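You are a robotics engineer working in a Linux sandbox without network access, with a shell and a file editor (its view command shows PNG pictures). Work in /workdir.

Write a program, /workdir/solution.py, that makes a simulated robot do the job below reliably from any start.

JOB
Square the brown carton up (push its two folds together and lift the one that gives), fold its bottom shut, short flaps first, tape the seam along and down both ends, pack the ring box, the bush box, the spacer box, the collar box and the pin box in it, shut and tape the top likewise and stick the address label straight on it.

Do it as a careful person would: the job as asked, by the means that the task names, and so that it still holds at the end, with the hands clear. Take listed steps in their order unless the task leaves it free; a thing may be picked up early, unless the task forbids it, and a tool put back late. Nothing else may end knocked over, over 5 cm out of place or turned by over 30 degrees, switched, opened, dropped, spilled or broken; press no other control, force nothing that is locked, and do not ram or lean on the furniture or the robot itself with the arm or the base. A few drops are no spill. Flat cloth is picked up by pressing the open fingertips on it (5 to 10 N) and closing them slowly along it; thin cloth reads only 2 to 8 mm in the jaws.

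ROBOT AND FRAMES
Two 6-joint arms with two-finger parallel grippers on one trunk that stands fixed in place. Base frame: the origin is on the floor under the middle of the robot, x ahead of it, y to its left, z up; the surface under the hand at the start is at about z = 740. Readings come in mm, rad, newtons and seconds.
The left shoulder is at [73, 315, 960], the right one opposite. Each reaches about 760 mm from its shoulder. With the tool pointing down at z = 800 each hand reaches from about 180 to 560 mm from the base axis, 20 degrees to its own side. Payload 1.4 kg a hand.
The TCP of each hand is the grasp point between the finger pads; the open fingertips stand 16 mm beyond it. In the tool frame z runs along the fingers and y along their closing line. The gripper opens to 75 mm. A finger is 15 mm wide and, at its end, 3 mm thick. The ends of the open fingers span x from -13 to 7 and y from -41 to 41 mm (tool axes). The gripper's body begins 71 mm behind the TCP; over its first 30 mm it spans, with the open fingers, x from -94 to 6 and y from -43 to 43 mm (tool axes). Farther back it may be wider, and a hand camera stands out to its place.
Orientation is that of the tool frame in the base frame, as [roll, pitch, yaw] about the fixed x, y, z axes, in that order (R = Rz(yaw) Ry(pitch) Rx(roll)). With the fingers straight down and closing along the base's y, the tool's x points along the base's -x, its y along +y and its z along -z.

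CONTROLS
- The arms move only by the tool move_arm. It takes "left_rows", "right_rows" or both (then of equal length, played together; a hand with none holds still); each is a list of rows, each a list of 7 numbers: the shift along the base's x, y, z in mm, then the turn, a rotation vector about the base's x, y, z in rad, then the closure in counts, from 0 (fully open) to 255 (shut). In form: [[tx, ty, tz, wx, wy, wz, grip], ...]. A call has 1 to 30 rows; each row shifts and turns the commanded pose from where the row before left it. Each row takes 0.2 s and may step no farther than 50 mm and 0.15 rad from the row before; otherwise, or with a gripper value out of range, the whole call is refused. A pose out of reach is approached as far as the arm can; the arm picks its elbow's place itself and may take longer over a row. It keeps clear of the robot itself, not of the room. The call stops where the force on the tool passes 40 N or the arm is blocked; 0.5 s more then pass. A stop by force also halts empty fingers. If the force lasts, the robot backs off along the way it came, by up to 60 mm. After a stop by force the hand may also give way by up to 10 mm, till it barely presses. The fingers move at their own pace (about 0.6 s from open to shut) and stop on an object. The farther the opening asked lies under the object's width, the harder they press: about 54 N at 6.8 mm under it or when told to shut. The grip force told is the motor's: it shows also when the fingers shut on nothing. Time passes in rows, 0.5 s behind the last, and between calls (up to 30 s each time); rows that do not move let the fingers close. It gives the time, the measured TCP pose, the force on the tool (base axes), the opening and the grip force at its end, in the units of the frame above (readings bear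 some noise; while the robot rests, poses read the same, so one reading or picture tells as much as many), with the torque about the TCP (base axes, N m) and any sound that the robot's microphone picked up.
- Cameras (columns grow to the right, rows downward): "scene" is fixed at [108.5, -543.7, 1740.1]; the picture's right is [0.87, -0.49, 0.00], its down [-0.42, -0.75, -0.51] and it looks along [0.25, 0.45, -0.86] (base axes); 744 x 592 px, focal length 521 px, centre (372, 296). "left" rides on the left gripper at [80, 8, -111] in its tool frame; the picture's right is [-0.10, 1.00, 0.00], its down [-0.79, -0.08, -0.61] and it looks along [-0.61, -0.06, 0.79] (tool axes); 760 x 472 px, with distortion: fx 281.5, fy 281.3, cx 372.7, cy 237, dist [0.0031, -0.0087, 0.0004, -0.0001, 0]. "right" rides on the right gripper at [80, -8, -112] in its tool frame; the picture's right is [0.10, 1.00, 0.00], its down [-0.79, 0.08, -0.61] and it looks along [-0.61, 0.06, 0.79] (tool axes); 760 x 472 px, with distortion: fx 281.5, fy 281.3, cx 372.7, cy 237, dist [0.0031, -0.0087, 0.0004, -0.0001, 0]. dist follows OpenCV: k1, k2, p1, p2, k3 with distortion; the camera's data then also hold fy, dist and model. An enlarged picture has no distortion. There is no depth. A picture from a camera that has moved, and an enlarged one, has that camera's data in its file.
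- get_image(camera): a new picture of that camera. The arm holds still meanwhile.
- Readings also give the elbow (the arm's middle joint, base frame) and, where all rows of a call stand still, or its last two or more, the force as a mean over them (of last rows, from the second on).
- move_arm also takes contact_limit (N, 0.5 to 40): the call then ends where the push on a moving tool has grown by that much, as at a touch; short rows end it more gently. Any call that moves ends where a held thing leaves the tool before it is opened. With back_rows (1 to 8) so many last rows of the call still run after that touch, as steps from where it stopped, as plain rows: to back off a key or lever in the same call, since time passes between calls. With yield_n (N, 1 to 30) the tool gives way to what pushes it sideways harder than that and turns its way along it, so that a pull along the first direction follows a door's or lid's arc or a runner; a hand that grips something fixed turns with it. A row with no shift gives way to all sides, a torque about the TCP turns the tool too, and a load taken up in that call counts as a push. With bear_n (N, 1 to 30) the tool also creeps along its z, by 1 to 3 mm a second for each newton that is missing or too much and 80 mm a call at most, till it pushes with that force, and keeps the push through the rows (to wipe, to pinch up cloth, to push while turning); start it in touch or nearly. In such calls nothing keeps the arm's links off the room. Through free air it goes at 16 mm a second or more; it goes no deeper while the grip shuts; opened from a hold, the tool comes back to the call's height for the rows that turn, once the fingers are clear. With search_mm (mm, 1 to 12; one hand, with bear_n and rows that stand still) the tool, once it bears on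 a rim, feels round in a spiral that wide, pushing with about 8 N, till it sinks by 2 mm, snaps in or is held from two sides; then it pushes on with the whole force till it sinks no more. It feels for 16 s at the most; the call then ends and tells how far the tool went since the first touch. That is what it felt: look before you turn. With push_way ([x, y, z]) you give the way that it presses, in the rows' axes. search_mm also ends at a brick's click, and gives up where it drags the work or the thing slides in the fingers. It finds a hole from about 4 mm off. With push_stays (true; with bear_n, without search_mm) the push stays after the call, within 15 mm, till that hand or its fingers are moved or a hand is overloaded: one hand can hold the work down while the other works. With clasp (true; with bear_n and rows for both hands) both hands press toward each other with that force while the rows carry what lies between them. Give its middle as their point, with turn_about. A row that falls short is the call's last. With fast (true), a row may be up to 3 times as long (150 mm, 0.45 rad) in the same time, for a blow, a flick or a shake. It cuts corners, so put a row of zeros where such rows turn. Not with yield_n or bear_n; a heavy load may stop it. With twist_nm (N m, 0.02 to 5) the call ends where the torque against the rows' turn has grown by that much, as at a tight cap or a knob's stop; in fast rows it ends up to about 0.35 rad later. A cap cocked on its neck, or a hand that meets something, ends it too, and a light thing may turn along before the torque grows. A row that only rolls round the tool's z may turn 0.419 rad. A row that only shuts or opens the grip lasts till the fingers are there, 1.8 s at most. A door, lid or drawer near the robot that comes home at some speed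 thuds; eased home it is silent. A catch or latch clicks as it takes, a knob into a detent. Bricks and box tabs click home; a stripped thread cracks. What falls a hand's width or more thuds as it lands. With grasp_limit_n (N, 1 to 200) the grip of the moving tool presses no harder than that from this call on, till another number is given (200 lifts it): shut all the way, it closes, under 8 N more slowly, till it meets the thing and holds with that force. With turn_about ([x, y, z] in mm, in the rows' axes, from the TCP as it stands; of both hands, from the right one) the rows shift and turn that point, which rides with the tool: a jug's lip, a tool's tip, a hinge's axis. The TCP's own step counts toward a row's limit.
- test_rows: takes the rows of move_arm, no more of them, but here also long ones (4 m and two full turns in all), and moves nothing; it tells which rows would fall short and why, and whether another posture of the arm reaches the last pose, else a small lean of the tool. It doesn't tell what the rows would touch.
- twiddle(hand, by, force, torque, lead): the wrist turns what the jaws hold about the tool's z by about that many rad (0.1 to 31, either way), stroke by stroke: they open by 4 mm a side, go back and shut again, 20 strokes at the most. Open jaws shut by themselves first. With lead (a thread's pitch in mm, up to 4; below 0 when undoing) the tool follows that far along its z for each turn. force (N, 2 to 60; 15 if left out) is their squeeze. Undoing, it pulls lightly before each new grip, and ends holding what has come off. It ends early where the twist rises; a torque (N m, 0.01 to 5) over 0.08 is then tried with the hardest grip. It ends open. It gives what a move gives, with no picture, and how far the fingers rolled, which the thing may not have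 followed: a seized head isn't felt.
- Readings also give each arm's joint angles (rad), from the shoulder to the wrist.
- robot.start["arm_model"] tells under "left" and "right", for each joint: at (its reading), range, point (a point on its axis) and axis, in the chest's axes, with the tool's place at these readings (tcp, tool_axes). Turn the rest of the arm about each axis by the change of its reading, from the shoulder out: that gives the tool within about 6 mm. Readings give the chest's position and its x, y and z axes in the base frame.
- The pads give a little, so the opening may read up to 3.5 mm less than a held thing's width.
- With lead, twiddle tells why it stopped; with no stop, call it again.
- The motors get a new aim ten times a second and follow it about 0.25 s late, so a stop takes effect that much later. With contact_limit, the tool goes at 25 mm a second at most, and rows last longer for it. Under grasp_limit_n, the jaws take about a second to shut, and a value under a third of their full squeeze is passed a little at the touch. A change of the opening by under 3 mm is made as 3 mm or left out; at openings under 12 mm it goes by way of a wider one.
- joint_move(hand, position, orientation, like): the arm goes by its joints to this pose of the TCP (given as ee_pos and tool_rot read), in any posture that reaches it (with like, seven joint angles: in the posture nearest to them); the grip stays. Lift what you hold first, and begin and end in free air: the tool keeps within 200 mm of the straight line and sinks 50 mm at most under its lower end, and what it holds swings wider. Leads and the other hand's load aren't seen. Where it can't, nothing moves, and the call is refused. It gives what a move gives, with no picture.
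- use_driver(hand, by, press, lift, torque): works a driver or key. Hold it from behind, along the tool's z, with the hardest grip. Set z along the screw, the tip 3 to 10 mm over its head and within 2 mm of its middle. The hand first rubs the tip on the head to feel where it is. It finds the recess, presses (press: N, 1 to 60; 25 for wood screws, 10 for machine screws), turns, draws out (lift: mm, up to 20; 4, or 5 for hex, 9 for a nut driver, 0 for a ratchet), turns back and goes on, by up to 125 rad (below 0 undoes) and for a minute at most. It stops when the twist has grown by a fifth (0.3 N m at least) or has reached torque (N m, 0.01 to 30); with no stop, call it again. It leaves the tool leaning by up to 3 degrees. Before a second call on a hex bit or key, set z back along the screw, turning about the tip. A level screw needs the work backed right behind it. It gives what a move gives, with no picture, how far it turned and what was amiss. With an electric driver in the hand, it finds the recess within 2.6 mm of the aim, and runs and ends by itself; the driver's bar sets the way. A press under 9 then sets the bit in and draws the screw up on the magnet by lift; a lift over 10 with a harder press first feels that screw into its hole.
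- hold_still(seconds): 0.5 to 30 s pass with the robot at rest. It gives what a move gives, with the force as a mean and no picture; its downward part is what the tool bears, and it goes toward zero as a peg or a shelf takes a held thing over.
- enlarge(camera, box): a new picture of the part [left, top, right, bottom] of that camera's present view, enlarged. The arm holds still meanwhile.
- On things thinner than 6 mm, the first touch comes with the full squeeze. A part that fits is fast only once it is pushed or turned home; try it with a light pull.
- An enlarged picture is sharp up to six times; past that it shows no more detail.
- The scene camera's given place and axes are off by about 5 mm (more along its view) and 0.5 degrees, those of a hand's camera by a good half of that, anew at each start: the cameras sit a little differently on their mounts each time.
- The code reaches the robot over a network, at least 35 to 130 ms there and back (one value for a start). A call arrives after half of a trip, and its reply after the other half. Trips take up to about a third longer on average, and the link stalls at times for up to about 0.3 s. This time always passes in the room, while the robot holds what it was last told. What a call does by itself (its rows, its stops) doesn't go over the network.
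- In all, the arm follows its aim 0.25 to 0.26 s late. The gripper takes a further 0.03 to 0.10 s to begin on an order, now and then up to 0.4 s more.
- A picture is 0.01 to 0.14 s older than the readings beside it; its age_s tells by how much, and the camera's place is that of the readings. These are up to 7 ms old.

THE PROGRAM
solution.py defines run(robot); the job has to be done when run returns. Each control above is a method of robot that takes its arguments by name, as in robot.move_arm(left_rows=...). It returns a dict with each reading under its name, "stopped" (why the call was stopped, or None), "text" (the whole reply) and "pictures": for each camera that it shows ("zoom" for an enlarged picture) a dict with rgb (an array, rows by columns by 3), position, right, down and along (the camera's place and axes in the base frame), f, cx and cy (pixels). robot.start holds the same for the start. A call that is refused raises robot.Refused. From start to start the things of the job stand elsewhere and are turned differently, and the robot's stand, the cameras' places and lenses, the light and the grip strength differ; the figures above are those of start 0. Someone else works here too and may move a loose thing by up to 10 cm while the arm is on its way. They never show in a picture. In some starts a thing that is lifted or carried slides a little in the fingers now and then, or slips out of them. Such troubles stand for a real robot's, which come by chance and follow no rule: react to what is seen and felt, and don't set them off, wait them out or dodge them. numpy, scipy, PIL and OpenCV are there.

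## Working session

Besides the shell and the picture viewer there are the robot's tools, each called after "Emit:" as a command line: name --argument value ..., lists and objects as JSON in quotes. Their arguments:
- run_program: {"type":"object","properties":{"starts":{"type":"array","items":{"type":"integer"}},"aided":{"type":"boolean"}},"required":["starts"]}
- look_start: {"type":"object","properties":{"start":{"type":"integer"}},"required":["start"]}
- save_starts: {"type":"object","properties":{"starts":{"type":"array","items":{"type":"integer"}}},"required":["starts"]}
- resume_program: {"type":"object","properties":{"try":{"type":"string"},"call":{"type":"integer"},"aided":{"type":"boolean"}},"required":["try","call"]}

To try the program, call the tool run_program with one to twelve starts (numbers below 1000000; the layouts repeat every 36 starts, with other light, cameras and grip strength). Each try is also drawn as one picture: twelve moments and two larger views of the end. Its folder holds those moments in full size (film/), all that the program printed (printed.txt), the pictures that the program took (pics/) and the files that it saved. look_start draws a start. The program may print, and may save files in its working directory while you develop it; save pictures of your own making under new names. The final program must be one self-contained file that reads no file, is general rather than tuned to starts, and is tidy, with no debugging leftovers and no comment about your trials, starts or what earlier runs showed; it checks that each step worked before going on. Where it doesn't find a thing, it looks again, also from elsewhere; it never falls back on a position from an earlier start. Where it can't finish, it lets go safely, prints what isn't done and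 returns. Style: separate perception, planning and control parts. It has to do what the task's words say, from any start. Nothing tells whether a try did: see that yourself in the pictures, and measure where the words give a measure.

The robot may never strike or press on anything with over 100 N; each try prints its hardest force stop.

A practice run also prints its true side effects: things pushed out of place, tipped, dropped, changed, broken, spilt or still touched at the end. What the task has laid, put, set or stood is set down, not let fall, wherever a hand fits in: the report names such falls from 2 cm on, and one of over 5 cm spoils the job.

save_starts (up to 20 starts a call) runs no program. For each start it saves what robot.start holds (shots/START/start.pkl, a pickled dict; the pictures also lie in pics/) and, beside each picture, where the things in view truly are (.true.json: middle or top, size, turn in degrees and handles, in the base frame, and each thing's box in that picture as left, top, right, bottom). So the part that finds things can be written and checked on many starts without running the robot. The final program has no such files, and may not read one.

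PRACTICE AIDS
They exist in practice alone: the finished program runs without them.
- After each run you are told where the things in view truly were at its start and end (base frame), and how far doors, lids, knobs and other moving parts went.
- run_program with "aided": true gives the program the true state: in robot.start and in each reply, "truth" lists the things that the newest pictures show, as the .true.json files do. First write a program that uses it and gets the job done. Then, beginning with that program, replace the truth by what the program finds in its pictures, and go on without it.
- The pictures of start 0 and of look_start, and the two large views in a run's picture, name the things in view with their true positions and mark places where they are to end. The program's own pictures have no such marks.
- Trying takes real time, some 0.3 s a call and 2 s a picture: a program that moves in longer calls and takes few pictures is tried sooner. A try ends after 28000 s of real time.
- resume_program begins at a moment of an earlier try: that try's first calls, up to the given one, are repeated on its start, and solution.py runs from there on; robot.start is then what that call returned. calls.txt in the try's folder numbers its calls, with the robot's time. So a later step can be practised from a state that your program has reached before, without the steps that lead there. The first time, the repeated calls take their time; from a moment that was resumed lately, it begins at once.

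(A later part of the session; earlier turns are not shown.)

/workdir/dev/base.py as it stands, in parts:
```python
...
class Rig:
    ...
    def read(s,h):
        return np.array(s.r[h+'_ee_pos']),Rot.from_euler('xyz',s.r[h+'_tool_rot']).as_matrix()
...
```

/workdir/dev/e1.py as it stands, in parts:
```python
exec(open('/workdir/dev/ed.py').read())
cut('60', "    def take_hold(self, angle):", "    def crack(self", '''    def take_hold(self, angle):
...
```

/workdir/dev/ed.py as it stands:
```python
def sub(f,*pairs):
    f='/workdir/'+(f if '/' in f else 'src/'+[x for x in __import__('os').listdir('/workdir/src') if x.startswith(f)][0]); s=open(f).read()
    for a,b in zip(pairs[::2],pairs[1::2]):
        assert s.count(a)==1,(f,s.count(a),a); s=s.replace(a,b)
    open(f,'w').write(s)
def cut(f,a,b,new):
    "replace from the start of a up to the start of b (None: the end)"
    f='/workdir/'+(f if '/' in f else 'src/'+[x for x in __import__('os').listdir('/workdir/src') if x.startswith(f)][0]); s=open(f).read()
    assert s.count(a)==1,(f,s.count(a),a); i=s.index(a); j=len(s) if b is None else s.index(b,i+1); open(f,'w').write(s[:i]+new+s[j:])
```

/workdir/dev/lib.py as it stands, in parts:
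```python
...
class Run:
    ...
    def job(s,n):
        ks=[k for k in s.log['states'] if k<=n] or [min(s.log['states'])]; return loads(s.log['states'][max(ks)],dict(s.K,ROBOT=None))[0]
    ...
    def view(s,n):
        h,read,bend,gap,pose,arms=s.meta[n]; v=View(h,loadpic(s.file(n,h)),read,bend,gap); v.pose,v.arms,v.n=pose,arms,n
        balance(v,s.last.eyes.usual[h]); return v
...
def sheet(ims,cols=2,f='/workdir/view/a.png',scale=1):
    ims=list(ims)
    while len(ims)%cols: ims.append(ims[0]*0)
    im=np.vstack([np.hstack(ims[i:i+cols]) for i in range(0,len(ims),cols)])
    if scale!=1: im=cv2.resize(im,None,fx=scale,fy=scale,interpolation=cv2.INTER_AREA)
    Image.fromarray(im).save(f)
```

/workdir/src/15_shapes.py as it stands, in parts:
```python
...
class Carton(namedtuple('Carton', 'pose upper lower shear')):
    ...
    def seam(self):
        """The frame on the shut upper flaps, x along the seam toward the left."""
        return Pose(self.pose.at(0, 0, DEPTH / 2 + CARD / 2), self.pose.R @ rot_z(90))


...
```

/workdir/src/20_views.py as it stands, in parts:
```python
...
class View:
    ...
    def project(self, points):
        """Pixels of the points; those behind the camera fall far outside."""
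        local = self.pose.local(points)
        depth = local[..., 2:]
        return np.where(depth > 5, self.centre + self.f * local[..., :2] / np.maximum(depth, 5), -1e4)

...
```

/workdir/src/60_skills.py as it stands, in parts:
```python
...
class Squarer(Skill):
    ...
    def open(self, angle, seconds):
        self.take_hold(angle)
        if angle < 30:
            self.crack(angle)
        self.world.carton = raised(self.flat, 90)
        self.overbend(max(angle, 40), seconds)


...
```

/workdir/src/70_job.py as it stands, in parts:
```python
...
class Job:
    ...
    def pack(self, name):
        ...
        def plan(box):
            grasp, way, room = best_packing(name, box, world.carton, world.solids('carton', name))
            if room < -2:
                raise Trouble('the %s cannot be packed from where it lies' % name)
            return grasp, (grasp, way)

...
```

```bash
cd /workdir; cat dev/tr.sh; cat dev/dev.py; cat dev/build.py; W=170 dev/tr.sh 093_start9 | grep -n "==\|take\|Trouble\|rip\|snap" | head -60
```

```text
#!/bin/bash
# tr.sh RUN [from-call] : the trace without tracebacks
for d in /workdir/runs/$1*; do echo "-- $(basename $d)"; grep -E '^ *[0-9]+ +[0-9]+s ' $d/trace.txt | awk -v a=${2:-0} -v b=${3:-99999} '$1>=a && $1<=b' | grep -v 'PRINT ^^^' | sed -E 's/ +/ /g; s/\[ /[/g; s/\. /  /g; s/ +/ /g' | cut -c1-${W:-200}; done

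# ---------------- dev only
import pickle, base64, os, sys, io, zlib, time, traceback
np.set_printoptions(precision=1, suppress=True, linewidth=200)
def plain(o):
    if isinstance(o,Pose): return ('POSE',o.p,o.R)
    if isinstance(o,(Block,Drum)): return [plain(v) for v in o]
    if isinstance(o,dict): return {k:plain(v) for k,v in o.items()}
    if isinstance(o,list): return [plain(v) for v in o]
    return o
def unplain(o):
    if isinstance(o,tuple) and len(o)==3 and isinstance(o[0],str) and o[0]=='POSE': return Pose(o[1],o[2])
    if isinstance(o,dict): return {k:unplain(v) for k,v in o.items()}
    if isinstance(o,list): return [unplain(v) for v in o]
    return o
_G=globals()
def dumps(o,known={}):
    ids={id(v):k for k,v in _G.items() if (isinstance(v,type) and getattr(v,'__module__',None)==Pose.__module__) or k in('TAPE_GRASP','CARRY_GRASP')}
    ids.update({id(v):k for k,v in known.items() if v is not None})
    class P(pickle.Pickler):
        def persistent_id(s,x): return ids.get(id(x))
        def reducer_override(s,x): return (Relief,(x.corner,x.cell,x.heights)) if isinstance(x,Relief) else NotImplemented
    f=io.BytesIO(); P(f,4).dump(o); return zlib.compress(f.getvalue())
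def loads(b,known={}):
    class U(pickle.Unpickler):
        def persistent_load(s,k): return known[k] if k in known else _G[k]
    return U(io.BytesIO(zlib.decompress(b))).load()
class D: n=0; t=0; T={}; calls=[]; views=[]; states={}; fits=[]; job=None; step=0; static=None; truths={}; fresh={}; trace=None
def note(*a):
    if D.trace is None: D.trace=open('trace.txt','w')
    print('%4d %5.0fs'%(D.n,D.t),*a,file=D.trace,flush=True)
def known():
    j=D.job; return dict(ROBOT=j.rig.robot,BUSY=j.layout and j.layout.busy,CLUTTER=j.world.clutter if j.layout else None)
def mark():
    j=D.job
    if j.layout and D.static is None: D.static=dumps(dict(BUSY=j.layout.busy,CLUTTER=j.world.clutter))
    D.states[D.n]=dumps((j,D.step,D.n,D.T),known())
def wrapm(cls,name,before=None,after=None):
    f=getattr(cls,name)
    def g(s,*a,**k):
        if before: before(s,*a,**k)
        r=f(s,*a,**k)
        if after: after(s,r,*a,**k)
        return r
    setattr(cls,name,g)
def brief(T):
    short=lambda k: ''.join(w[0] for w in k.split()[2:4])
    return ' '.join('%s=%.0f'%(short(k),t['now']) for k,t in sorted(T.items(),key=lambda a:a[0].split()[3:4]+a[0].split()[2:3]) if 'now' in t)
def gauge(p):
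    j=D.job; g=getattr(j,'gauge',None); return vec(*p) if g is None else g.at(vec(*p))
def prune(keep):
    for v in D.views[:len(D.views)-keep]: v.rgb=v.tints=v.shades=v.usable=None
def install():
    def called(s,r,name,**a):
        if name=='test_rows': D.n+=TESTN; note('  test',r['text'][:200]); return
        D.n+=1; D.t=r.get('time_s',D.t); D.t0=getattr(D,'t0',None) or D.t
        if D.t-D.t0>CAP or D.troubles>MAXT: raise RuntimeError('dev cap')
        T={t['name']:t for t in r.get('truth') or []}
        if name in('get_image','enlarge'): D.T.update(T); D.truths[D.n]=T; D.fresh.update(T)
        elif name!='get_image': D.fresh={}
        D.calls.append((D.n,name,{k:v for k,v in r.items() if k not in('pictures','truth')},{h:(s[h].aim.p,s[h].pose.p) for h in SIDE}))
        for l in (r.get('text') or '').split('\n'):
            if 'out of reach' in l or l.startswith('heard'): note('  !',l[:160])
        if r.get('stopped'): note('  !! stopped',r['stopped'],*[(h,s[h].force,s[h].pose.p-s[h].aim.p) for h in SIDE])
    wrapm(Rig,'call',after=called)
    def looked(s,V,*hands):
        for i,v in enumerate(V): v.n=D.n-len(V)+i+1; D.views.append(v)
        if D.job.layout: prune(16)
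    wrapm(Rig,'look',after=looked)
    def moving(s,speed=0,turn=0,push=None,rest=0,**routes):
        for h,r in routes.items():
            for p in ([r] if isinstance(r,Pose) else r):
                q,m=solve_arm(h,p)
                if m<0.5: note('  !! reach',h,p.p,q,round(m,1)); break
    wrapm(Rig,'move',before=moving)
    f=find_carton
    def fc(views,guesses,loose,hiders=()):
        t=time.process_time(); c,fit=f(views,guesses,loose,hiders); D.fits.append(([v.n for v in views],guesses,loose,hiders,c,fit)); T=D.fresh; e=''
        if 'brown carton' in T and 'brown carton back wall' in T: e='err %s'%(c.pose.p-gauge((vec(*T['brown carton']['centre'])+T['brown carton back wall']['centre'])/2))
        note('carton',c.place,'z %.0f up %.2f shear %.1f'%(c.pose.p[2],c.pose.R[2,2],c.shear),' '.join('%s=%.0f'%(k[0],c.upper[k]) for k in('left','right','near','far')),'fit %.2f'%fit,'moved',c.place-guesses[0].place,e,'|',brief(T),'%.1fs'%(time.process_time()-t)); return c,fit
    _G['find_carton']=fc
    def tell(name,pose,dyaw=0,off=(0,0,0),period=180):
        t=D.fresh.get(name); j=D.job
        note(name,pose.p,'%.0f'%pose.yaw,*(['err',pose.at(off)-gauge(t['centre']),'%.1f'%wrap(pose.yaw-t['yaw']-dyaw-getattr(j,'gauge',ORIGIN).yaw,period),'tilt',t.get('tilt')] if t else []))
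        mark()
    wrapm(Eyes,'locate_box',after=lambda s,r,name,*a: tell(name,s.world.boxes[name].pose,0,period=90))
    wrapm(Eyes,'locate_gun',after=lambda s,r: tell('red tape gun',s.world.gun,0,(93,17.5,0)))
    wrapm(Eyes,'locate_label',after=lambda s,r: tell('address label',s.world.label,90))
    wrapm(Eyes,'gun_hold',after=lambda s,r: note('hold',r.p,'%.1f'%deg(math.asin(r.R[0,2])),'true tilt',D.fresh.get('red tape gun',{}).get('tilt')))
    wrapm(Eyes,'locate_carton',after=lambda s,r,*a,**k: mark())
    def surveyed(s,r):
        prune(0)
        W=s.world; P=[(b.pose.p,vec(*D.T[n]['centre'])) for n,b in W.boxes.items() if n in D.T]
        if P:
            P+=[(W.label.p,vec(*D.T['address label']['centre']))]; A,B=np.array(P)[:,0],np.array(P)[:,1]; a,b=A-A.mean(0),B-B.mean(0)
            R=rot_z(deg(math.atan2((b[:,0]*a[:,1]-b[:,1]*a[:,0]).sum(),(b[:,:2]*a[:,:2]).sum()))); D.job.gauge=Pose(A.mean(0)-R@B.mean(0),R); note('gauge',D.job.gauge.p,D.job.gauge.yaw,np.abs(D.job.gauge.at(B)-A).max())
        note('flat',flat_frame(W.carton).p,'%.1f'%flat_frame(W.carton).yaw,'gun',W.gun.p,W.gun.yaw,'label',W.label.p,{n:b.pose.p[:2] for n,b in W.boxes.items()})
    wrapm(Eyes,'survey',after=surveyed)
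    wrapm(Job,'look_over',after=lambda s,r: note('layout',*[getattr(s.layout,k) for k in 'squaring folding bottom tipping packing top'.split()],s.layout.gun_rest.p,s.layout.gun_rest.yaw))
    def arg(a): return '%s/%.0f'%(a.p,a.yaw) if isinstance(a,Pose) else '%s lean %.0f gap %.0f'%(a.hand,deg(math.acos(-a.hold.R[2,2])),a.gap) if isinstance(a,Grasp) else '' if isinstance(a,list) and a and not isinstance(a[0],str) else str(a)
    for cls,names in ((Porter,'pick put pack draw'),(Squarer,'drag take_hold crack overbend'),(Folder,'crease_shorts shut_long spread shut_over_goods'),(Taper,'set_flaps hold_flaps first_end along_seam second_end'),(Labeller,'peel bring stick'),(Mover,'carry recover')):
        for n in names.split():
            if hasattr(cls,n): wrapm(cls,n,before=lambda s,*a,n=n,**k: note('>',n,*[arg(x) for x in a]))
    wrapm(Taper,'roll',after=lambda s,r,*a,**k: note('   roll',a[-1],k.get('push',''),s.roller))
    wrapm(Porter,'pick',after=lambda s,r,g,*a: note('   gap %.1f'%s.rig[g.hand].opening))
    wrapm(Squarer,'squeeze',after=lambda s,r,*a,**k: note('   squeeze',a[0][-1],a[1],*[s.flat.local(s.rig[h].pose.p)-s.flat.local(s.rig[h].aim.p) for h in SIDE]))
    ts=tape_share; _G['tape_share']=lambda t: (note('   tape share %.2f'%ts(t)),ts(t))[1]
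    def recovering(s): note('TROUBLE',sys.exc_info()[1] or '')
    _G['print']=lambda *a,**k: (_print(*a,**k), 'file' in k or (note('PRINT',*a),setattr(D,'troubles',D.troubles+1)))
_print=print
def save():
    V={v.n:(v.hand,v.read,v.bend,v.gap,v.pose,v.arms) for v in D.views}
    pickle.dump(dict(static=D.static,states=D.states,calls=D.calls,truths=D.truths,views=dumps(V),fits=dumps([(*f[:3],[],*f[4:]) for f in D.fits])),open('log.pkl','wb'))
def snap(cam='scene',X=None,rr=260):
    rig=D.job.rig
    if X is None: return rig.call('get_image',camera=cam)
    p=D.job.scene; d=np.array(X,float)-p['position']; z=d@p['along']; u=p['cx']+p['f']*(d@p['right'])/z; v=p['cy']+p['f']*(d@p['down'])/z; h=rr*p['f']/z; W,H=744,592
    rig.call('enlarge',camera='scene',box=[int(max(0,u-h*W/H)),int(max(0,v-h)),int(min(W,u+h*W/H)),int(min(H,v+h))])
TESTN=1; CAP=2100; MAXT=6; D.troubles=0
def extra(job): pass
def run(robot):
    install()
    if RESUME:
        static,state=pickle.loads(base64.b64decode(RESUME)); D.static=static; K=loads(static) if static else {}
        D.job,D.step,D.n,D.T=loads(state,dict(K,ROBOT=robot))
    else:
        D.job=Job(robot); D.job.scene={k:v for k,v in robot.start['pictures']['scene'].items() if k!='rgb'}
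    job=D.job; steps=job.steps()+[('gun back',job.put_gun_back)]
    if RESUME: job.eyes.sure=False
    try:
        extra(job)
        while D.step<min(LAST+1,len(steps)):
            note('==',D.step,steps[D.step][0]); mark()
            if not job.attempt(*steps[D.step]): print('FAILED',steps[D.step][0]); break
            D.step+=1
        else:
            mark()
            if D.step==len(steps): job.attempt('clear',job.finish); print('All done.')
    except Exception: print(traceback.format_exc()[-900:])
    save()
def state():
    T=D.fresh; c=D.job.world.carton; W=[(k.split()[2][0],c.pose.local(gauge(t['centre'])),t.get('tilt')) for k,t in T.items() if k.endswith(('left wall','right wall','back wall'))]
    note('      #',*['%s%s'%w[:2] for w in sorted(W,key=lambda w:w[0])],brief(T),*['%s %s'%(h[0].upper(),c.rim.local(D.job.rig[h].pose.at(TIP))) for h in SIDE])
def filming(cls,name,rows=4,rr=230,X=None):
    "take scene pictures all through that method"
    def on(s,*a,**k): D.film=(rows,rr,X)
    def off(s,r,*a,**k): D.film=None
    wrapm(cls,name,before=on,after=off)
D.film=None; _send=Rig.send
def send(s,commands,**o):
    if not D.film: return _send(s,commands,**o)
    rows,rr,X=D.film; n=len(next(iter(commands.values()))); heard=''
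    for i in range(0,n,rows):
        ok=_send(s,{h:c[i:i+rows] for h,c in commands.items()},**o); heard+=s.heard; stopped=s.stopped
        if n>1: snap(X=D.job.world.carton.pose.p+50*UP if X is None else X(),rr=rr); state()
        s.heard,s.stopped=heard,stopped
        if not ok: return False
    return True
Rig.send=send
import sys,glob,pickle,base64
# build.py LAST [extra.py|-] [run_start call]
last=int(sys.argv[1]); res=''
if len(sys.argv)>3:
    d=glob.glob('/workdir/runs/%s'%sys.argv[3]); assert len(d)==1,d
    log=pickle.load(open(d[0]+'/log.pkl','rb')); res=base64.b64encode(pickle.dumps((log['static'],log['states'][int(sys.argv[4])]))).decode(); print(d[0],len(res))
src=''.join(open(f).read() for f in sorted(glob.glob('/workdir/src/*.py')))
src+='\nLAST=%d\nRESUME=%r\n'%(last,res)+open('/workdir/dev/dev.py').read()
if len(sys.argv)>2 and sys.argv[2]!='-':
    for e in sys.argv[2].split(','): src+=open('/workdir/dev/%s.py'%e).read()
open('/workdir/solution.py','w').write(src); compile(src,'solution.py','exec')
2: 0 0s == 0 look over the table
7: 62 80s == 1 make room
28: 139 225s == 2 square the carton up
33: 159 259s > take_hold 2.0
47: 181 311s == 3 fold the bottom shut
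56: 229 430s == 4 tape the bottom
67: 274 536s ! heard: rip
70: 276 540s ! heard: rip
72: 277 542s ! heard: rip
80: 291 572s ! heard: snap, rip
82: 292 576s ! heard: snap
84: 293 579s PRINT tape the bottom: the tape does not take
111: 363 725s PRINT tape the bottom: the tape does not take
136: 419 843s PRINT tape the bottom: the tape does not take
163: 489 998s PRINT tape the bottom: the tape does not take
190: 559 1147s PRINT tape the bottom: the tape does not take
```

```bash
cd /workdir; python3 - <<'E'
exec(open('dev/ed.py').read())
sub('70','return grasp, (grasp, way)','return grasp, way')
E
W=170 dev/tr.sh 093_start9 215 420
```

```text
-- 093_start9
 221 416s > shut_long right
 229 430s carton [392.7 -22.2 0.5] z 876 up 1.00 shear -1.4 l=91 r=92 n=46 f=47 fit 0.95 moved [14 3.1 2.4] err [2 -2.7 -0.2] | bb=48 fb=48 lb=92 rb=92 lt=1 bw=92 lw=88 r
 229 430s == 4 tape the bottom
 229 430s > carry 
 244 467s carton [431.6 -156.8 38 ] z 876 up 1.00 shear -2.7 l=91 r=92 n=46 f=47 fit 0.94 moved [6.6 8.2 2 ] err [3.2 1.1 -0.3] | bb=48 fb=48 lb=92 rb=92 ft=1 bw=92 lw=88
 244 467s > set_flaps
 244 467s > hold_flaps
 259 502s red tape gun [302.5 -429.6 769 ] -111
 259 502s > pick right lean 0 gap 54 [302.5 -429.6 769 ]/-111 4.0 [281.5 -528.6 769 ]
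 264 514s gap 21.8
 264 514s > first_end
 269 526s hold [51.3 0 0 ] 2.2 true tilt 90
 273 534s roll (-134.7, -57.0, -15.0) [2.5 0 ] [-131.7 0.6 -58.5]
 274 536s ! heard: rip
 274 536s roll (-134.7, -57.0, -15.0) [4.6 0 ] [-134.5 -0.8 -58.5]
 275 537s roll (-134.7, -57.0, -15.0) [7.2 0 ] [-134.5 -1.1 -58.2]
 276 540s ! heard: rip
 276 540s roll (-134.7, -8, -15.0) (np.float64(7.15), 0) [-135.2 1.6 -14.5]
 277 542s ! heard: rip
 277 542s roll (-137.7, -8, -15.0) [-135.6 0.7 -6.2]
 278 543s > hold_flaps
 286 561s > along_seam
 287 564s roll (-98, 20, -15.0) [-98.8 -0.3 18.8]
 288 565s roll (-100, 12, -12) [0 -2.3] [-99.1 1.9 6.6]
 289 567s roll (-100, 12, -12) [0 -4.2] [-98.9 1.9 6.5]
 290 568s roll (-100, 12, -12) [0 -6.5] [-99.7 1.6 6.2]
 291 572s ! heard: snap, rip
 291 572s roll (-40, 12, -10) (0.5, -6.5) [-45.1 -0.2 7.1]
 292 576s ! heard: snap
 292 576s roll (-200, 35, -15.0) [-199.9 -1.4 33.4]
 293 579s PRINT tape the bottom: the tape does not take
 293 579s > recover
 294 581s > put right lean 0 gap 54 [310 -420 769.]/-110
 305 601s carton [432.7 -154.7 40 ] z 874 up 1.00 shear -2.1 l=87 r=93 n=90 f=90 fit 0.94 moved [1 2.1 2 ] err [2.3 -1.9 -1.6] | bb=90 fb=90 lb=92 rb=92 ft=1 lt=1 bw=92 l
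 305 601s tape share 0.11
 305 601s > carry 
 319 629s carton [429.8 -161.9 39.2] z 876 up 1.00 shear -2.2 l=87 r=93 n=90 f=90 fit 0.96 moved [4.8 3.1 3.2] err [4.2 -0.5 -0 ] | bb=90 fb=90 lb=92 rb=92 lt=1 bw=92 lw=
 319 629s > set_flaps
 319 629s > hold_flaps
 334 665s red tape gun [304.6 -427.9 769 ] -111
 334 665s > pick right lean 0 gap 54 [304.6 -427.9 769 ]/-111 4.0 [282.3 -526.5 769 ]
 341 680s gap 21.8
 341 680s > first_end
 346 692s hold [53.6 -0 0 ] 3.7 true tilt 90
 350 700s roll (-134.7, -57.0, -15.0) [2.5 0 ] [-133.9 0.5 -60 ]
 351 702s roll (-134.7, -57.0, -15.0) [4.6 0 ] [-134.9 0.5 -59.6]
 352 703s roll (-134.7, -57.0, -15.0) [7.2 0 ] [-133.9 0.8 -59.8]
 353 706s roll (-134.7, -8, -15.0) (np.float64(7.15), 0) [-133.7 1.1 -15.8]
 354 707s roll (-137.7, -8, -15.0) [-134.3 1.5 -12 ]
 355 709s roll (-146.7, -57.0, -15.0) [-145.4 -0.1 -57.7]
 356 711s roll (-134.7, -57.0, -15.0) [3.4 0 ] [-132.8 0.2 -58.2]
 357 712s roll (-134.7, -57.0, -15.0) [6.3 0 ] [-134.1 0.3 -58.2]
 358 714s roll (-134.7, -57.0, -15.0) [9.8 0 ] [-135.5 0.1 -57.4]
 359 716s roll (-134.7, -8, -15.0) (np.float64(9.75), 0) [-132.8 1.3 -17.5]
 360 718s roll (-137.7, -8, -15.0) [-136 3.9 -14.1]
 361 720s roll (-146.7, -57.0, -15.0) [-146.2 1.3 -57.9]
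 362 723s roll (-200, 35, -15.0) [-200.2 -0.1 32.4]
 363 725s PRINT tape the bottom: the tape does not take
 363 725s > recover
 364 727s > put right lean 0 gap 54 [310 -420 769.]/-110
 376 751s carton [431.5 -157.7 40.1] z 877 up 1.00 shear -1.8 l=91 r=94 n=92 f=93 fit 0.94 moved [1.7 4.3 1 ] err [1.5 0.6 0.6] | bb=90 fb=90 lb=92 rb=92 ft=1 lt=1 bw=92 
 376 751s tape share 0.10
 376 751s > set_flaps
 376 751s > hold_flaps
 390 782s red tape gun [306.6 -420.1 769 ] -111
 390 782s > pick right lean 0 gap 54 [306.6 -420.1 769 ]/-111 4.0 [285 -518.9 769 ]
 397 798s gap 21.8
 397 798s > first_end
 402 809s hold [53.3 -0 0 ] 2.5 true tilt 90
 406 818s roll (-134.7, -57.0, -15.0) [2.5 0 ] [-131.6 1.6 -59.2]
 407 819s roll (-134.7, -57.0, -15.0) [4.6 0 ] [-135.6 1.3 -59.1]
 408 821s roll (-134.7, -57.0, -15.0) [7.2 0 ] [-134.2 0.9 -58.8]
 409 824s roll (-134.7, -8, -15.0) (np.float64(7.15), 0) [-133.8 2.7 -17.4]
 410 825s roll (-137.7, -8, -15.0) [-135.8 1.7 -11.4]
 411 827s roll (-146.7, -57.0, -15.0) [-146.8 2.1 -58.6]
 412 829s roll (-134.7, -57.0, -15.0) [3.4 0 ] [-134.6 2.1 -58 ]
 413 830s roll (-134.7, -57.0, -15.0) [6.3 0 ] [-134.5 1.5 -58.4]
 414 832s roll (-134.7, -57.0, -15.0) [9.8 0 ] [-134.2 1.2 -57.6]
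 415 834s roll (-134.7, -8, -15.0) (np.float64(9.75), 0) [-132.4 3.2 -18.2]
 416 836s roll (-137.7, -8, -15.0) [-136.2 1.7 -13.5]
 417 838s roll (-146.7, -57.0, -15.0) [-144 1.4 -57 ]
 418 842s roll (-200, 35, -15.0) [-200.7 -0.5 32.8]
 419 843s PRINT tape the bottom: the tape does not take
 419 843s > recover
 420 846s > put right lean 0 gap 54 [310 -420 769.]/-110
```

```bash
cd /workdir; for s in 19 30; do W=170 dev/tr.sh 093_start$s | sed -n '/== 4/,/== 5/p' | head -75; done
```

```text
 280 519s == 4 tape the bottom
 280 519s > carry 
 294 550s carton [463.4 -125 39.9] z 875 up 1.00 shear -2.6 l=94 r=90 n=45 f=46 fit 0.91 moved [-1.6 -10 -2.1] err [5.7 -3.5 -0.8] | bb=48 fb=46 lb=92 rb=92 ft=0 lt=1 bw=
 294 550s > set_flaps
 294 550s > hold_flaps
 309 585s red tape gun [367 -405.6 769 ] -90
 309 585s > pick right lean 0 gap 54 [367 -405.6 769 ]/-90 4.0 [382.1 -505.6 769 ]
 315 602s gap 21.8
 315 602s > first_end
 320 613s hold [52.5 -0 0 ] 1.3 true tilt 91
 324 621s roll (-134.7, -57.0, -15.0) [2.5 0 ] [-131 3.4 -58.7]
 325 622s roll (-134.7, -57.0, -15.0) [4.6 0 ] [-134.9 2.2 -58.6]
 326 624s roll (-134.7, -57.0, -15.0) [7.2 0 ] [-134 2.4 -59.3]
 327 626s ! heard: rip
 327 626s roll (-134.7, -8, -15.0) (np.float64(7.15), 0) [-132.7 3.1 -14.5]
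 328 629s roll (-137.7, -8, -15.0) [-136.9 2.5 -11.5]
 329 630s > hold_flaps
 337 646s > along_seam
 338 649s roll (-98, 20, -15.0) [-100.3 2.4 20.1]
 339 650s roll (-100, 12, -12) [0 -2.3] [-101.2 2 10.7]
 340 652s roll (-100, 12, -12) [0 -4.2] [-102.1 1.7 10.8]
 341 653s roll (-100, 12, -12) [0 -6.5] [-101.6 1.7 10.4]
 342 656s ! heard: snap, rip
 342 656s roll (-40, 12, -10) (0.5, -6.5) [-49 0.1 11.5]
 343 660s ! heard: snap
 343 660s roll (-200, 35, -15.0) [-198.3 2.9 33.1]
 344 664s PRINT tape the bottom: the tape does not take
 344 664s > recover
 344 664s > put right lean 0 gap 54 [370 -400 769.]/-90
 357 689s carton [466.8 -119.3 42.5] z 876 up 1.00 shear -2.6 l=95 r=89 n=90 f=92 fit 0.94 moved [3.4 5.6 2.6] err [3.6 1.7 -0.2] | bb=90 fb=90 lb=92 rb=92 bt=1 ft=1 lt=1
 357 689s tape share 0.29
 357 689s > set_flaps
 357 689s > hold_flaps
 372 725s red tape gun [364.8 -402.1 769 ] -89
 372 725s > pick right lean 0 gap 54 [364.8 -402.1 769 ]/-89 4.0 [381.6 -501.8 769 ]
 380 744s gap 21.8
 380 744s > first_end
 385 756s hold [51.3 0 0 ] 1.0 true tilt 91
 389 763s roll (-134.7, -57.0, -15.0) [2.5 0 ] [-133.6 2.7 -58.9]
 390 765s roll (-134.7, -57.0, -15.0) [4.6 0 ] [-135.1 1.7 -60.6]
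 391 766s roll (-134.7, -57.0, -15.0) [7.2 0 ] [-132.8 2.4 -61.2]
 392 769s ! heard: rip, rip
 392 769s roll (-134.7, -8, -15.0) (np.float64(7.15), 0) [-132.6 4.3 -18.2]
 393 770s roll (-137.7, -8, -15.0) [-136.5 1.8 -10.5]
 394 772s > hold_flaps
 402 788s > along_seam
 403 790s roll (-98, 20, -15.0) [-100.3 4.1 16.8]
 404 792s ! heard: rip
 404 792s roll (-100, 12, -12) [0 -2.3] [-99.8 5.5 8.8]
 405 793s roll (-100, 12, -12) [0 -4.2] [-100.8 5.3 8.6]
 406 794s roll (-100, 12, -12) [0 -6.5] [-100.6 5.1 8.6]
 407 797s ! heard: rip
 407 797s roll (-40, 12, -10) (0.5, -6.5) [-47.3 2.5 8.4]
 410 812s ! heard: rip, rip, rip, rip
 411 814s roll (100, 12, 27) (0.5, -6.5) [100.5 5.9 8.1]
 411 814s > second_end
 412 819s roll (146, -14, 62.0) [143.6 3.8 -16.5]
 417 834s test every row is in reach
 418 837s roll (138, -14, 62.0) [136.3 3.4 -16.9]
 419 838s roll (134.7, -14, 62.0) [-2.3 0 ] [125.8 4.3 -14.9]
 420 840s roll (134.7, -14, 62.0) [-4.2 0 ] [128.7 5.7 -14.7]
 421 841s ! heard: rip
 421 841s roll (134.7, -14, 62.0) [-6.5 0 ] [125.1 7.9 -18 ]
 422 844s ! heard: rip
 422 844s roll (134.7, -57.0, 62.0) (-6.5, 0) [123.6 10.7 -61.4]
 423 845s roll (140.7, -57.0, 62.0) [133.6 9.7 -61.8]
 426 857s ! heard: snap
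 426 857s roll (200, 60, 45) [199.9 2.8 57 ]
 426 857s > put right lean 0 gap 54 [370 -400 769.]/-90
 438 881s carton [480.4 -126.3 44.8] z 875 up 1.00 shear -3.3 l=85 r=92 n=79 f=82 fit 0.94 moved [13.6 -7 2.2] err [3.3 1.4 -0.6] | bb=90 fb=90 lb=92 rb=92 bt=0 ft=1 lt=1
 438 881s tape share 1.00
 438 881s tape share 1.00
 441 889s tape share 1.00
 441 889s == 5 turn the carton over
 210 379s == 4 tape the bottom
 210 379s > carry 
 225 414s carton [442.8 -70.3 38.8] z 879 up 1.00 shear 1.3 l=92 r=94 n=39 f=47 fit 0.64 moved [-2.2 -5.3 -3.2] err [3.9 1.2 2.6] | bb=48 fb=47 lb=92 rb=92 bt=1 lt=1 bw=8
 229 421s carton [441.4 -70.7 37.7] z 879 up 1.00 shear 1.7 l=92 r=94 n=39 f=48 fit 0.80 moved [-3.6 -5.7 -4.3] err [2.4 0.7 3.3] | bb=48 fb=47 lb=92 rb=92 ft=-0 rt=0 bw=
 229 421s > set_flaps
 229 421s > hold_flaps
 243 451s red tape gun [249.4 -370.2 769 ] -90 err [1.9 0.5 0 ] 1.1 tilt 0
 243 451s > pick right lean 0 gap 54 [249.4 -370.2 769 ]/-90 4.0 [264.4 -470.2 769 ]
 248 461s gap 21.8
 248 461s > first_end
 253 474s PRINT tape the bottom: the tape gun has shifted in the fingers
 253 474s > recover
 254 477s > put right lean 0 gap 54 [250 -360 769.]/-90
 267 503s carton [438 -69.8 36.7] z 877 up 1.00 shear 4.2 l=89 r=92 n=51 f=49 fit 0.84 moved [-3.3 0.9 -0.9] err [0.1 1.6 0.9] | bb=53 fb=52 lb=92 rb=92 lt=1 bw=88 lw=92 
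 267 503s > carry 
 281 530s carton [437.8 -69.8 39.2] z 878 up 1.00 shear 2.3 l=88 r=92 n=52 f=49 fit 0.85 moved [-7.2 -4.8 -2.8] err [-1.6 -2.4 1.6] | bb=53 fb=52 lb=92 rb=92 ft=-0 lt=1 b
 281 530s > set_flaps
 281 530s > hold_flaps
 296 562s red tape gun [251.4 -369.3 769 ] -91 err [1.5 0.2 0 ] 1.2 tilt 0
 296 562s > pick right lean 0 gap 54 [251.4 -369.3 769 ]/-91 4.0 [264.9 -469.5 769 ]
 304 577s gap 21.8
 304 577s > first_end
 309 590s hold [53.1 -0 0 ] 0.8 true tilt 90
 313 598s roll (-134.7, -57.0, -15.0) [2.5 0 ] [-136.5 -0.6 -57.8]
 314 600s roll (-134.7, -57.0, -15.0) [4.6 0 ] [-134.6 -1.9 -58.2]
 315 601s ! heard: rip
 315 601s roll (-134.7, -57.0, -15.0) [7.2 0 ] [-133.5 -2.1 -57.9]
 316 604s ! heard: rip
 316 604s roll (-134.7, -8, -15.0) (np.float64(7.15), 0) [-131.6 3.2 -15.6]
 317 606s roll (-137.7, -8, -15.0) [-138 2.4 -13.2]
 318 607s > hold_flaps
 325 622s > along_seam
 326 624s roll (-98, 20, -15.0) [-99.6 0.1 18.4]
 327 626s ! heard: rip
 327 626s roll (-100, 12, -12) [0 -2.3] [-99.2 2.9 5.4]
 328 628s roll (-100, 12, -12) [0 -4.2] [-99.5 2.2 5.9]
 329 629s roll (-100, 12, -12) [0 -6.5] [-100 2.1 6.3]
 330 632s ! heard: rip
 330 632s roll (-40, 12, -10) (0.5, -6.5) [-46.3 0.7 7.1]
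 334 649s ! heard: rip, rip, rip, rip
 334 649s roll (100, 12, 27) (0.5, -6.5) [98.9 2.9 7.7]
 334 649s > second_end
 335 654s roll (146, -14, 62.0) [144.9 -0.1 -17.1]
 339 667s test every row is in reach
 340 670s roll (138, -14, 62.0) [140.2 -0.4 -17.7]
 341 671s roll (134.7, -14, 62.0) [-2.3 0 ] [131.6 1.2 -16.6]
 342 673s roll (134.7, -14, 62.0) [-4.2 0 ] [127.7 2.7 -15.3]
 343 674s ! right hand out of reach, approached as far as the arm can: row 2 (row 2: the arm would meet the other arm; short by 8.0 mm and 0.017 rad)
 343 674s PRINT tape the bottom: out of reach
 343 674s > recover
 344 676s ! heard: rip
 347 681s > put right lean 0 gap 54 [250 -360 769.]/-90
 350 714s ! heard: snap
 361 732s carton [440.3 -76.3 39.8] z 876 up 1.00 shear -0.5 l=91 r=92 n=78 f=89 fit 0.93 moved [2.5 -6.5 0.7] err [-1.6 -2.9 0.4] | bb=90 fb=90 lb=92 rb=92 bt=1 ft=1 lt=
 361 732s tape share 1.00
 361 732s tape share 0.50
 361 732s > set_flaps
 361 732s > hold_flaps
 376 766s red tape gun [249.5 -361 769 ] -91
 376 766s > pick right lean 0 gap 54 [249.5 -361 769 ]/-91 4.0 [262.7 -461.3 769 ]
 381 776s gap 21.8
 381 776s > first_end
 386 790s hold [54.6 -0 0 ] 3.1 true tilt 90
 390 798s roll (-134.7, -57.0, -15.0) [2.5 0 ] [-136.4 -0.2 -58.5]
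 391 799s roll (-134.7, -57.0, -15.0) [4.6 0 ] [-134.1 -0.1 -59.1]
 392 801s roll (-134.7, -57.0, -15.0) [7.2 0 ] [-134.2 0.6 -58.9]
 393 803s roll (-134.7, -8, -15.0) (np.float64(7.15), 0) [-134.8 1.9 -15.5]
 394 805s roll (-137.7, -8, -15.0) [-135 2.8 -11.3]
 395 807s roll (-146.7, -57.0, -15.0) [-146 0.5 -57.1]
 396 809s roll (-134.7, -57.0, -15.0) [3.4 0 ] [-135.8 -0.5 -57.1]
 397 810s roll (-134.7, -57.0, -15.0) [6.3 0 ] [-135.2 -0.1 -58.5]
 398 812s roll (-134.7, -57.0, -15.0) [9.8 0 ] [-132.2 0.6 -58.6]
 399 814s roll (-134.7, -8, -15.0) (np.float64(9.75), 0) [-127.1 3.5 -15.1]
 400 816s roll (-137.7, -8, -15.0) [-140.8 0.8 -9.8]
 401 818s roll (-146.7, -57.0, -15.0) [-144.3 0.3 -57.7]
```

```bash
cd /workdir; python3 - <<'E'
import glob,re
for d in sorted(glob.glob('runs/0[789]*')):
    try: L=open(d+'/trace.txt').read().split('\n')
    except: continue
    for i,l in enumerate(L):
        if '> along_seam' in l:
            # back to first_end
            j=i
            while j>0 and '> first_end' not in L[j]: j-=1
            k=i
            while k<len(L)-1 and 'roll (-40' not in L[k] and k<i+14: k+=1
            out=[]
            for m in L[j:k+1]:
                m=re.sub(r'^ *\d+ +\d+s +','',m)
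                if m.startswith('hold '): out.append('H'+m.split(']')[1].split()[0])
                elif 'heard' in m: out.append(m.split('heard:')[1].replace(' ','').replace('rip','R').replace('snap','SNAP'))
                elif m.startswith('roll'):
                    v=[float(x) for x in m.split('[')[-1].rstrip(']').split()]
                    out.append('(%.0f %.0f %.0f)'%tuple(v))
                elif 'along' in m: out.append('||')
            print(d[5:],' '.join(out))
E
grep -n "ROLLER\b\|^WALL\|^TAB\|START_LEAN =\|END_LEAN\|ROLLER_PUSH =" src/*.py | head -20; grep -n "def gun_over" -A12 src/32_carton_plan.py; grep -n "def roof_pose" -A10 src/32_carton_plan.py
```

```text
071_start1 (-159 2 -59) (-132 1 -57) (-134 0 -57) (-112 3 -58) R (-107 10 -17) (-100 -0 17) || R (-99 0 11) (-99 0 11) (-99 0 11) R (-65 -2 10) R,R,R,R R (116 1 9)
074_start1 (-159 2 -60) (-134 0 -54) (-134 -2 -56) (-133 -2 -57) R (-123 5 -19) (-99 1 16) || R (-99 -0 9) (-99 -0 9) (-100 -0 8) R (-54 0 8) R,R,R,R (116 1 9) (147 -0 -18) (140 -1 -15) (133 1 -16) (133 1 -16) R
075_start1 (-158 0 -59) (-134 2 -57) (-134 0 -56) (-106 -0 -55) (-102 5 -17) (-101 -1 18) || R (-99 0 9) (-100 1 9) (-99 0 9) R (-55 -1 8) R,R,R,R R (114 1 9) (146 -1 -16) (138 -1 -15) (133 -0 -16)
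076_start1 (-138 -1 -58) (-133 -1 -57) (-133 -1 -56) (-132 2 -21) (-137 2 -16) || (-100 -1 14) (-100 -0 11) (-100 -0 11) (-101 -0 11) (-47 -2 11)
078_start1 (-136 -1 -74) (-134 -1 -75) (-135 -0 -75) R,R (-133 -1 -19) (-136 1 -16) || (-100 -1 16) R (-100 -1 10) R (-100 -1 9) (-100 -1 8) R (-45 -2 9)
079_start1 (-135 0 -78) (-135 0 -78) (-134 0 -79) R (-132 -0 -18) R (-137 1 -15) || (-98 -1 16) R (-100 -0 8) (-99 -0 8) (-100 -0 8) R (-44 -1 8)
083_start1 (-136 0 -77) R (-135 -0 -76) (-133 0 -77) (-130 2 -17) (-138 1 -14) || (-102 -1 18) (-100 -0 10) (-100 -0 9) (-101 -0 10) SNAP (-43 -1 9)
083_start1 (-138 -0 -78) R (-132 0 -78) (-135 -0 -77) R (-134 1 -16) (-136 3 -16) || (-99 -1 17) (-100 -4 15) (-100 -3 15) (-100 -3 14) SNAP (-46 -5 14)
090_start1 H-0.6 (-136 0 -61) R (-135 -0 -61) (-135 0 -61) SNAP,R,R (-133 2 -16) (-136 4 -14) || (-100 -1 18) (-98 -0 10) R (-99 -0 10) (-100 -0 9) R (-43 -0 9)
091_start5 H-1.0 (-133 0 -59) (-134 -0 -59) (-133 -1 -59) R (-132 2 -15) (-135 2 -12) || (-94 2 18) (-96 2 11) R (-97 2 11) (-97 2 10) R,R (-40 -1 10)
091_start5 H0.3 (-135 2 -60) (-135 1 -60) (-134 0 -59) R (-132 1 -16) (-137 0 -12) || (-97 0 18) R (-101 0 11) (-101 -0 10) (-102 -0 10) R,R (-44 -0 11)
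091_start8 H1.0 (-134 4 -57) R (-134 4 -59) (-133 3 -60) R (-133 4 -16) (-136 4 -13) || (-100 3 22) R (-99 7 6) (-100 6 6) (-101 5 6) R,R (-47 4 7)
091_start8 H1.4 R (-134 4 -59) (-134 3 -60) (-135 2 -58) SNAP,R,R (-133 4 -14) (-136 4 -13) || (-99 6 19) R (-98 7 7) (-99 7 7) R (-99 6 7) R,R (-42 7 7)
093_start13 H0.9 (-132 -2 -57) (-135 -2 -57) (-133 -2 -58) R,R (-132 2 -15) (-136 3 -13) || (-99 -2 22) R (-99 1 9) (-99 1 8) (-98 1 8) R,R (-41 -0 9)
093_start19 H1.3 (-131 3 -59) (-135 2 -59) (-134 2 -59) R (-133 3 -14) (-137 2 -12) || (-100 2 20) (-101 2 11) (-102 2 11) (-102 2 10) SNAP,R (-49 0 12)
093_start19 H1.0 (-134 3 -59) (-135 2 -61) (-133 2 -61) R,R (-133 4 -18) (-136 2 -10) || (-100 4 17) R (-100 6 9) (-101 5 9) (-101 5 9) R (-47 2 8)
093_start2 H1.3 (-133 -0 -58) (-134 -1 -58) (-133 -0 -59) R (-133 2 -16) (-137 -0 -10) || (-98 1 19) R (-99 1 8) (-99 0 7) (-99 1 7) R (-46 -2 8)
093_start30 H0.8 (-136 -1 -58) (-135 -2 -58) R (-134 -2 -58) R (-132 3 -16) (-138 2 -13) || (-100 0 18) R (-99 3 5) (-100 2 6) (-100 2 6) R (-46 1 7)
093_start30 H1.1 (-136 -0 -60) (-135 -0 -60) (-133 -1 -58) R,R (-132 1 -14) (-137 3 -13) || (-97 -0 20) (-98 1 6) (-99 1 6) R (-100 1 6) R,R (-44 1 7)
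093_start35 H-1.6 (-133 -1 -58) (-133 -1 -58) (-134 -2 -56) R (-132 1 -13) (-136 2 -11) || (-94 0 19) (-95 -0 14) R (-95 -0 12) (-96 -0 12) R (-42 -1 13)
093_start9 H2.2 (-132 1 -58) R (-134 -1 -58) (-134 -1 -58) R (-135 2 -14) R (-136 1 -6) || (-99 -0 19) (-99 2 7) (-99 2 6) (-100 2 6) SNAP,R (-45 -0 7)
src/10_geom.py:18:TABLE = 740.0
src/15_shapes.py:249:GUN_ROLL, ROLLER, ROLLER_RADIUS = vec(131, 26, 0), vec(235, -33, 0), 12.0
src/15_shapes.py:256:            drum(gun, ROLLER, ROLLER_RADIUS, 28), block(gun, (65, -32, -29), (230, 0, -25)),
src/32_carton_plan.py:189:TAB = 57.0                                                # how far down the end walls the roller runs ...
src/32_carton_plan.py:190:WALL = LENGTH / 2 + 2.7 + ROLLER_RADIUS                   # ... and its u there
src/32_carton_plan.py:191:START_LEAN, END_LEAN, ROOF_AT = -15.0, 62.0, 25.0
src/32_carton_plan.py:194:              (142, 17, 50), (146, -14, END_LEAN), (WALL, -TAB, END_LEAN), (190, -10, 58), (200, 60, 45))
src/32_carton_plan.py:200:    return seam @ placed((u, 0, z), np.column_stack([x, y, np.cross(x, y)]), ROLLER)
src/32_carton_plan.py:214:    return [strained('right', gun_over(seam, *place) @ TAPE_GRASP, -push * seam.R[:, 0], TAPE_GRASP.local(ROLLER))
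src/60_skills.py:277:        return self.seam.local((self.rig['right'].pose @ self.grasp.inverse()).at(ROLLER))
src/60_skills.py:285:        pushes = {'right': pressing(self.seam.R @ vec(push[0], 0, push[1]), self.grasp.local(ROLLER))}
src/60_skills.py:367:        self.roll((104, 17, 28), (120, 17, 34), (142, 17, 50), (146, -14, END_LEAN), speed=45)
src/60_skills.py:375:        self.roll((138, -14, END_LEAN), rest=1)
src/60_skills.py:376:        self.press_on((WALL, -14, END_LEAN), (-1, 0))
src/60_skills.py:377:        self.roll((WALL, -TAB, END_LEAN), push=(-ROLLER_PUSH, 0))
src/60_skills.py:378:        self.roll((WALL + 6, -TAB, END_LEAN))
197:def gun_over(seam, u, z, lean):
198-    """The gun with its roller at (u, z) in the seam's frame and its handle leaning toward +u."""
199-    x, y = vec(-sin(lean), 0, -cos(lean)), vec(-cos(lean), 0, sin(lean))
200-    return seam @ placed((u, 0, z), np.column_stack([x, y, np.cross(x, y)]), ROLLER)
201-
202-
203-def roof_pose(seam, u, z):
204-    """The open left hand astride the seam."""
205-    return seam @ placed((ROOF_AT + u, 0, z), axes((-sin(48), 0, -cos(48)), (1, 0, 0)), (3, 0, 16))
206-
207-
208-def taping_body(seam, u, z, lean):
209-    return Body('right', solve_arm('right', gun_over(seam, u, z, lean) @ TAPE_GRASP)[0], 20, gun_solids(TAPE_GRASP.inverse()))
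203:def roof_pose(seam, u, z):
204-    """The open left hand astride the seam."""
205-    return seam @ placed((ROOF_AT + u, 0, z), axes((-sin(48), 0, -cos(48)), (1, 0, 0)), (3, 0, 16))
206-
207-
208-def taping_body(seam, u, z, lean):
209-    return Body('right', solve_arm('right', gun_over(seam, u, z, lean) @ TAPE_GRASP)[0], 20, gun_solids(TAPE_GRASP.inverse()))
210-
211-
212-def second_end_postures(seam):
213-    """The postures that the right arm is sent to while the gun runs down the left end."""
```

```bash
cd /workdir; cat dev/lib.py | head -70; cat dev/zm.py; grep -n "def tape_share" -B2 -A22 src/26_carton.py; grep -n "def taped" -A28 src/55_eyes.py; ls runs/093_start9/pics | sed -n '60,110p' | tr '\n' ' '
```

```text
import glob,json
from PIL import Image
for _f in sorted(glob.glob('/workdir/src/*.py')): exec(compile(open(_f).read(),_f,'exec'))
LAST=99;RESUME=''
exec(open('/workdir/dev/dev.py').read())
def loadpic(f):
    p=json.load(open(f[:-4]+'.json')); p['rgb']=np.array(Image.open(f).convert('RGB')); return p
class Run:
    def __init__(s,name):
        d=glob.glob('/workdir/runs/%s'%name if 'start' in name else '/workdir/runs/%s_*'%name); assert len(d)==1,d
        s.dir=d[0]; s.log=pickle.load(open(s.dir+'/log.pkl','rb')); s.meta=loads(s.log['views']); s.fits=loads(s.log['fits']); s.K=loads(s.log['static']) if s.log['static'] else {}
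        s.truths=s.log['truths']; s.calls={c[0]:c for c in s.log['calls']}; s.last=s.job(10**6) if s.log['states'] else None; s.first=min(s.calls)-1
    def job(s,n):
        ks=[k for k in s.log['states'] if k<=n] or [min(s.log['states'])]; return loads(s.log['states'][max(ks)],dict(s.K,ROBOT=None))[0]
    def file(s,n,cam='*'):
        F=sorted((f for f in glob.glob(s.dir+'/pics/*.png') if f.endswith(('left.png','right.png'))),key=lambda f:int(f.split('/')[-1].split('_')[0]))
        return dict(zip(sorted(s.meta)[::-1],F[::-1]))[n]
    def view(s,n):
        h,read,bend,gap,pose,arms=s.meta[n]; v=View(h,loadpic(s.file(n,h)),read,bend,gap); v.pose,v.arms,v.n=pose,arms,n
        balance(v,s.last.eyes.usual[h]); return v
    def true(s,n,name):
        t=s.truths[n].get(name); g=getattr(s.last,'gauge',ORIGIN); return t and g@flat_pose(*t['centre'][:2],t['yaw'],t['centre'][2])
def draw(v,solids,colour=(0,255,0),im=None,k=1):
    im=cv2.resize(v.rgb,None,fx=k,fy=k,interpolation=cv2.INTER_CUBIC) if im is None else im
    if solids:
        _,px,_=edges_in(v,solids,[edge_points(x,5.0) for x in solids],[])
        for p in px: cv2.circle(im,tuple(int(c) for c in (p+.5)*k),1 if k>1 else 0,colour,-1)
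    return im
def sheet(ims,cols=2,f='/workdir/view/a.png',scale=1):
    ims=list(ims)
    while len(ims)%cols: ims.append(ims[0]*0)
    im=np.vstack([np.hstack(ims[i:i+cols]) for i in range(0,len(ims),cols)])
    if scale!=1: im=cv2.resize(im,None,fx=scale,fy=scale,interpolation=cv2.INTER_AREA)
    Image.fromarray(im).save(f)
import sys,glob,numpy as np,cv2
from PIL import Image
# zm.py RUN kind first last cols width [step]
d=sorted(glob.glob('/workdir/runs/%s*'%sys.argv[1]))[0]; F=sorted(glob.glob(d+'/pics/*_%s.png'%sys.argv[2]),key=lambda f:int(f.split('/')[-1].split('_')[0])); print(len(F))
a,b,cols,w=map(int,sys.argv[3:7]); F=F[a:b:int(sys.argv[7]) if len(sys.argv)>7 else 1]; ims=[]
for f in F:
    im=np.array(Image.open(f).convert('RGB')); im=cv2.resize(im,(w,int(w*(0.8 if sys.argv[2] in('zoom','scene') else 0.62))),interpolation=cv2.INTER_AREA); cv2.putText(im,f.split('/')[-1][:-4],(4,14),0,0.45,(255,255,0),1); ims.append(im)
while len(ims)%cols: ims.append(ims[0]*0)
Image.fromarray(np.vstack([np.hstack(ims[i:i+cols]) for i in range(0,len(ims),cols)])).save('/workdir/view/a.png')
132-
133-
134:def tape_share(tints):
135-    """How much of a way shows tape, which is redder than the card on either side."""
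136-    redder = tints[:, 1:-1, 0] - np.nanmedian(tints[:, [0, -1], 0])
137-    return (redder[np.isfinite(redder)] > 0.045).mean()
164:    def taped(self):
165-        """Whether tape holds the flaps shut all along the seam and goes on down both ends."""
166-        views = self.locate_flaps()
167-        return (min(self.world.carton.upper[name] for name in SIDES) > 62
168-                and all(tape_share(self.tints_at(*place, views)) > 0.8 for place in tape_places(self.world.carton)))
169-
170-    def make_sure(self):
171-        """Find the carton anew if there has been trouble since it was last seen."""
172-        if not self.sure:
173-            self.locate_flaps()
174-
175-    def check_boxes(self, views):
176-        """Find anew each box that the views do not show where it was."""
177-        for name, box in list(self.world.boxes.items()):
178-            if colour_at(views, box.pose.at(box_ends(box.half)), BOXES[name][0], self.world.solids(name), 1.0).mean() < 0.35:
179-                self.locate_box(name)
069_left.png 070_right.json 070_right.png 073_left.json 073_left.png 074_right.json 074_right.png 080_left.json 080_left.png 099_left.json 099_left.png 104_left.json 104_left.png 128_right.json 128_right.png 152_right.json 152_right.png 175_left.json 175_left.png 176_right.json 176_right.png 179_left.json 179_left.png 180_right.json 180_right.png 190_left.json 190_left.png 191_right.json 191_right.png 216_left.json 216_left.png 217_right.json 217_right.png 231_left.json 231_left.png 232_right.json 232_right.png 243_left.json 243_left.png 244_right.json 244_right.png 247_left.json 247_left.png 248_right.json 248_right.png 269_left.json 269_left.png 270_right.json 270_right.png 286_left.json 286_left.png 
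```

```bash
cd /workdir; python3 - <<'E'
exec(open('dev/lib.py').read())
ims=[]
for r,n in (('093_start9',305),('093_start19',357)):
    R=Run(r); c=R.job(n).world.carton
    for k in (n-1,n):
        v=R.view(k); px=v.project(c.seam.p[None])[0] if hasattr(v,'project') else None
        print(px)
        ims.append(v.rgb)
sheet(ims,2)
E
```

```text
[386.  125.3]
[372.9 151.1]
[384.2 128.5]
[376.4 146. ]
```

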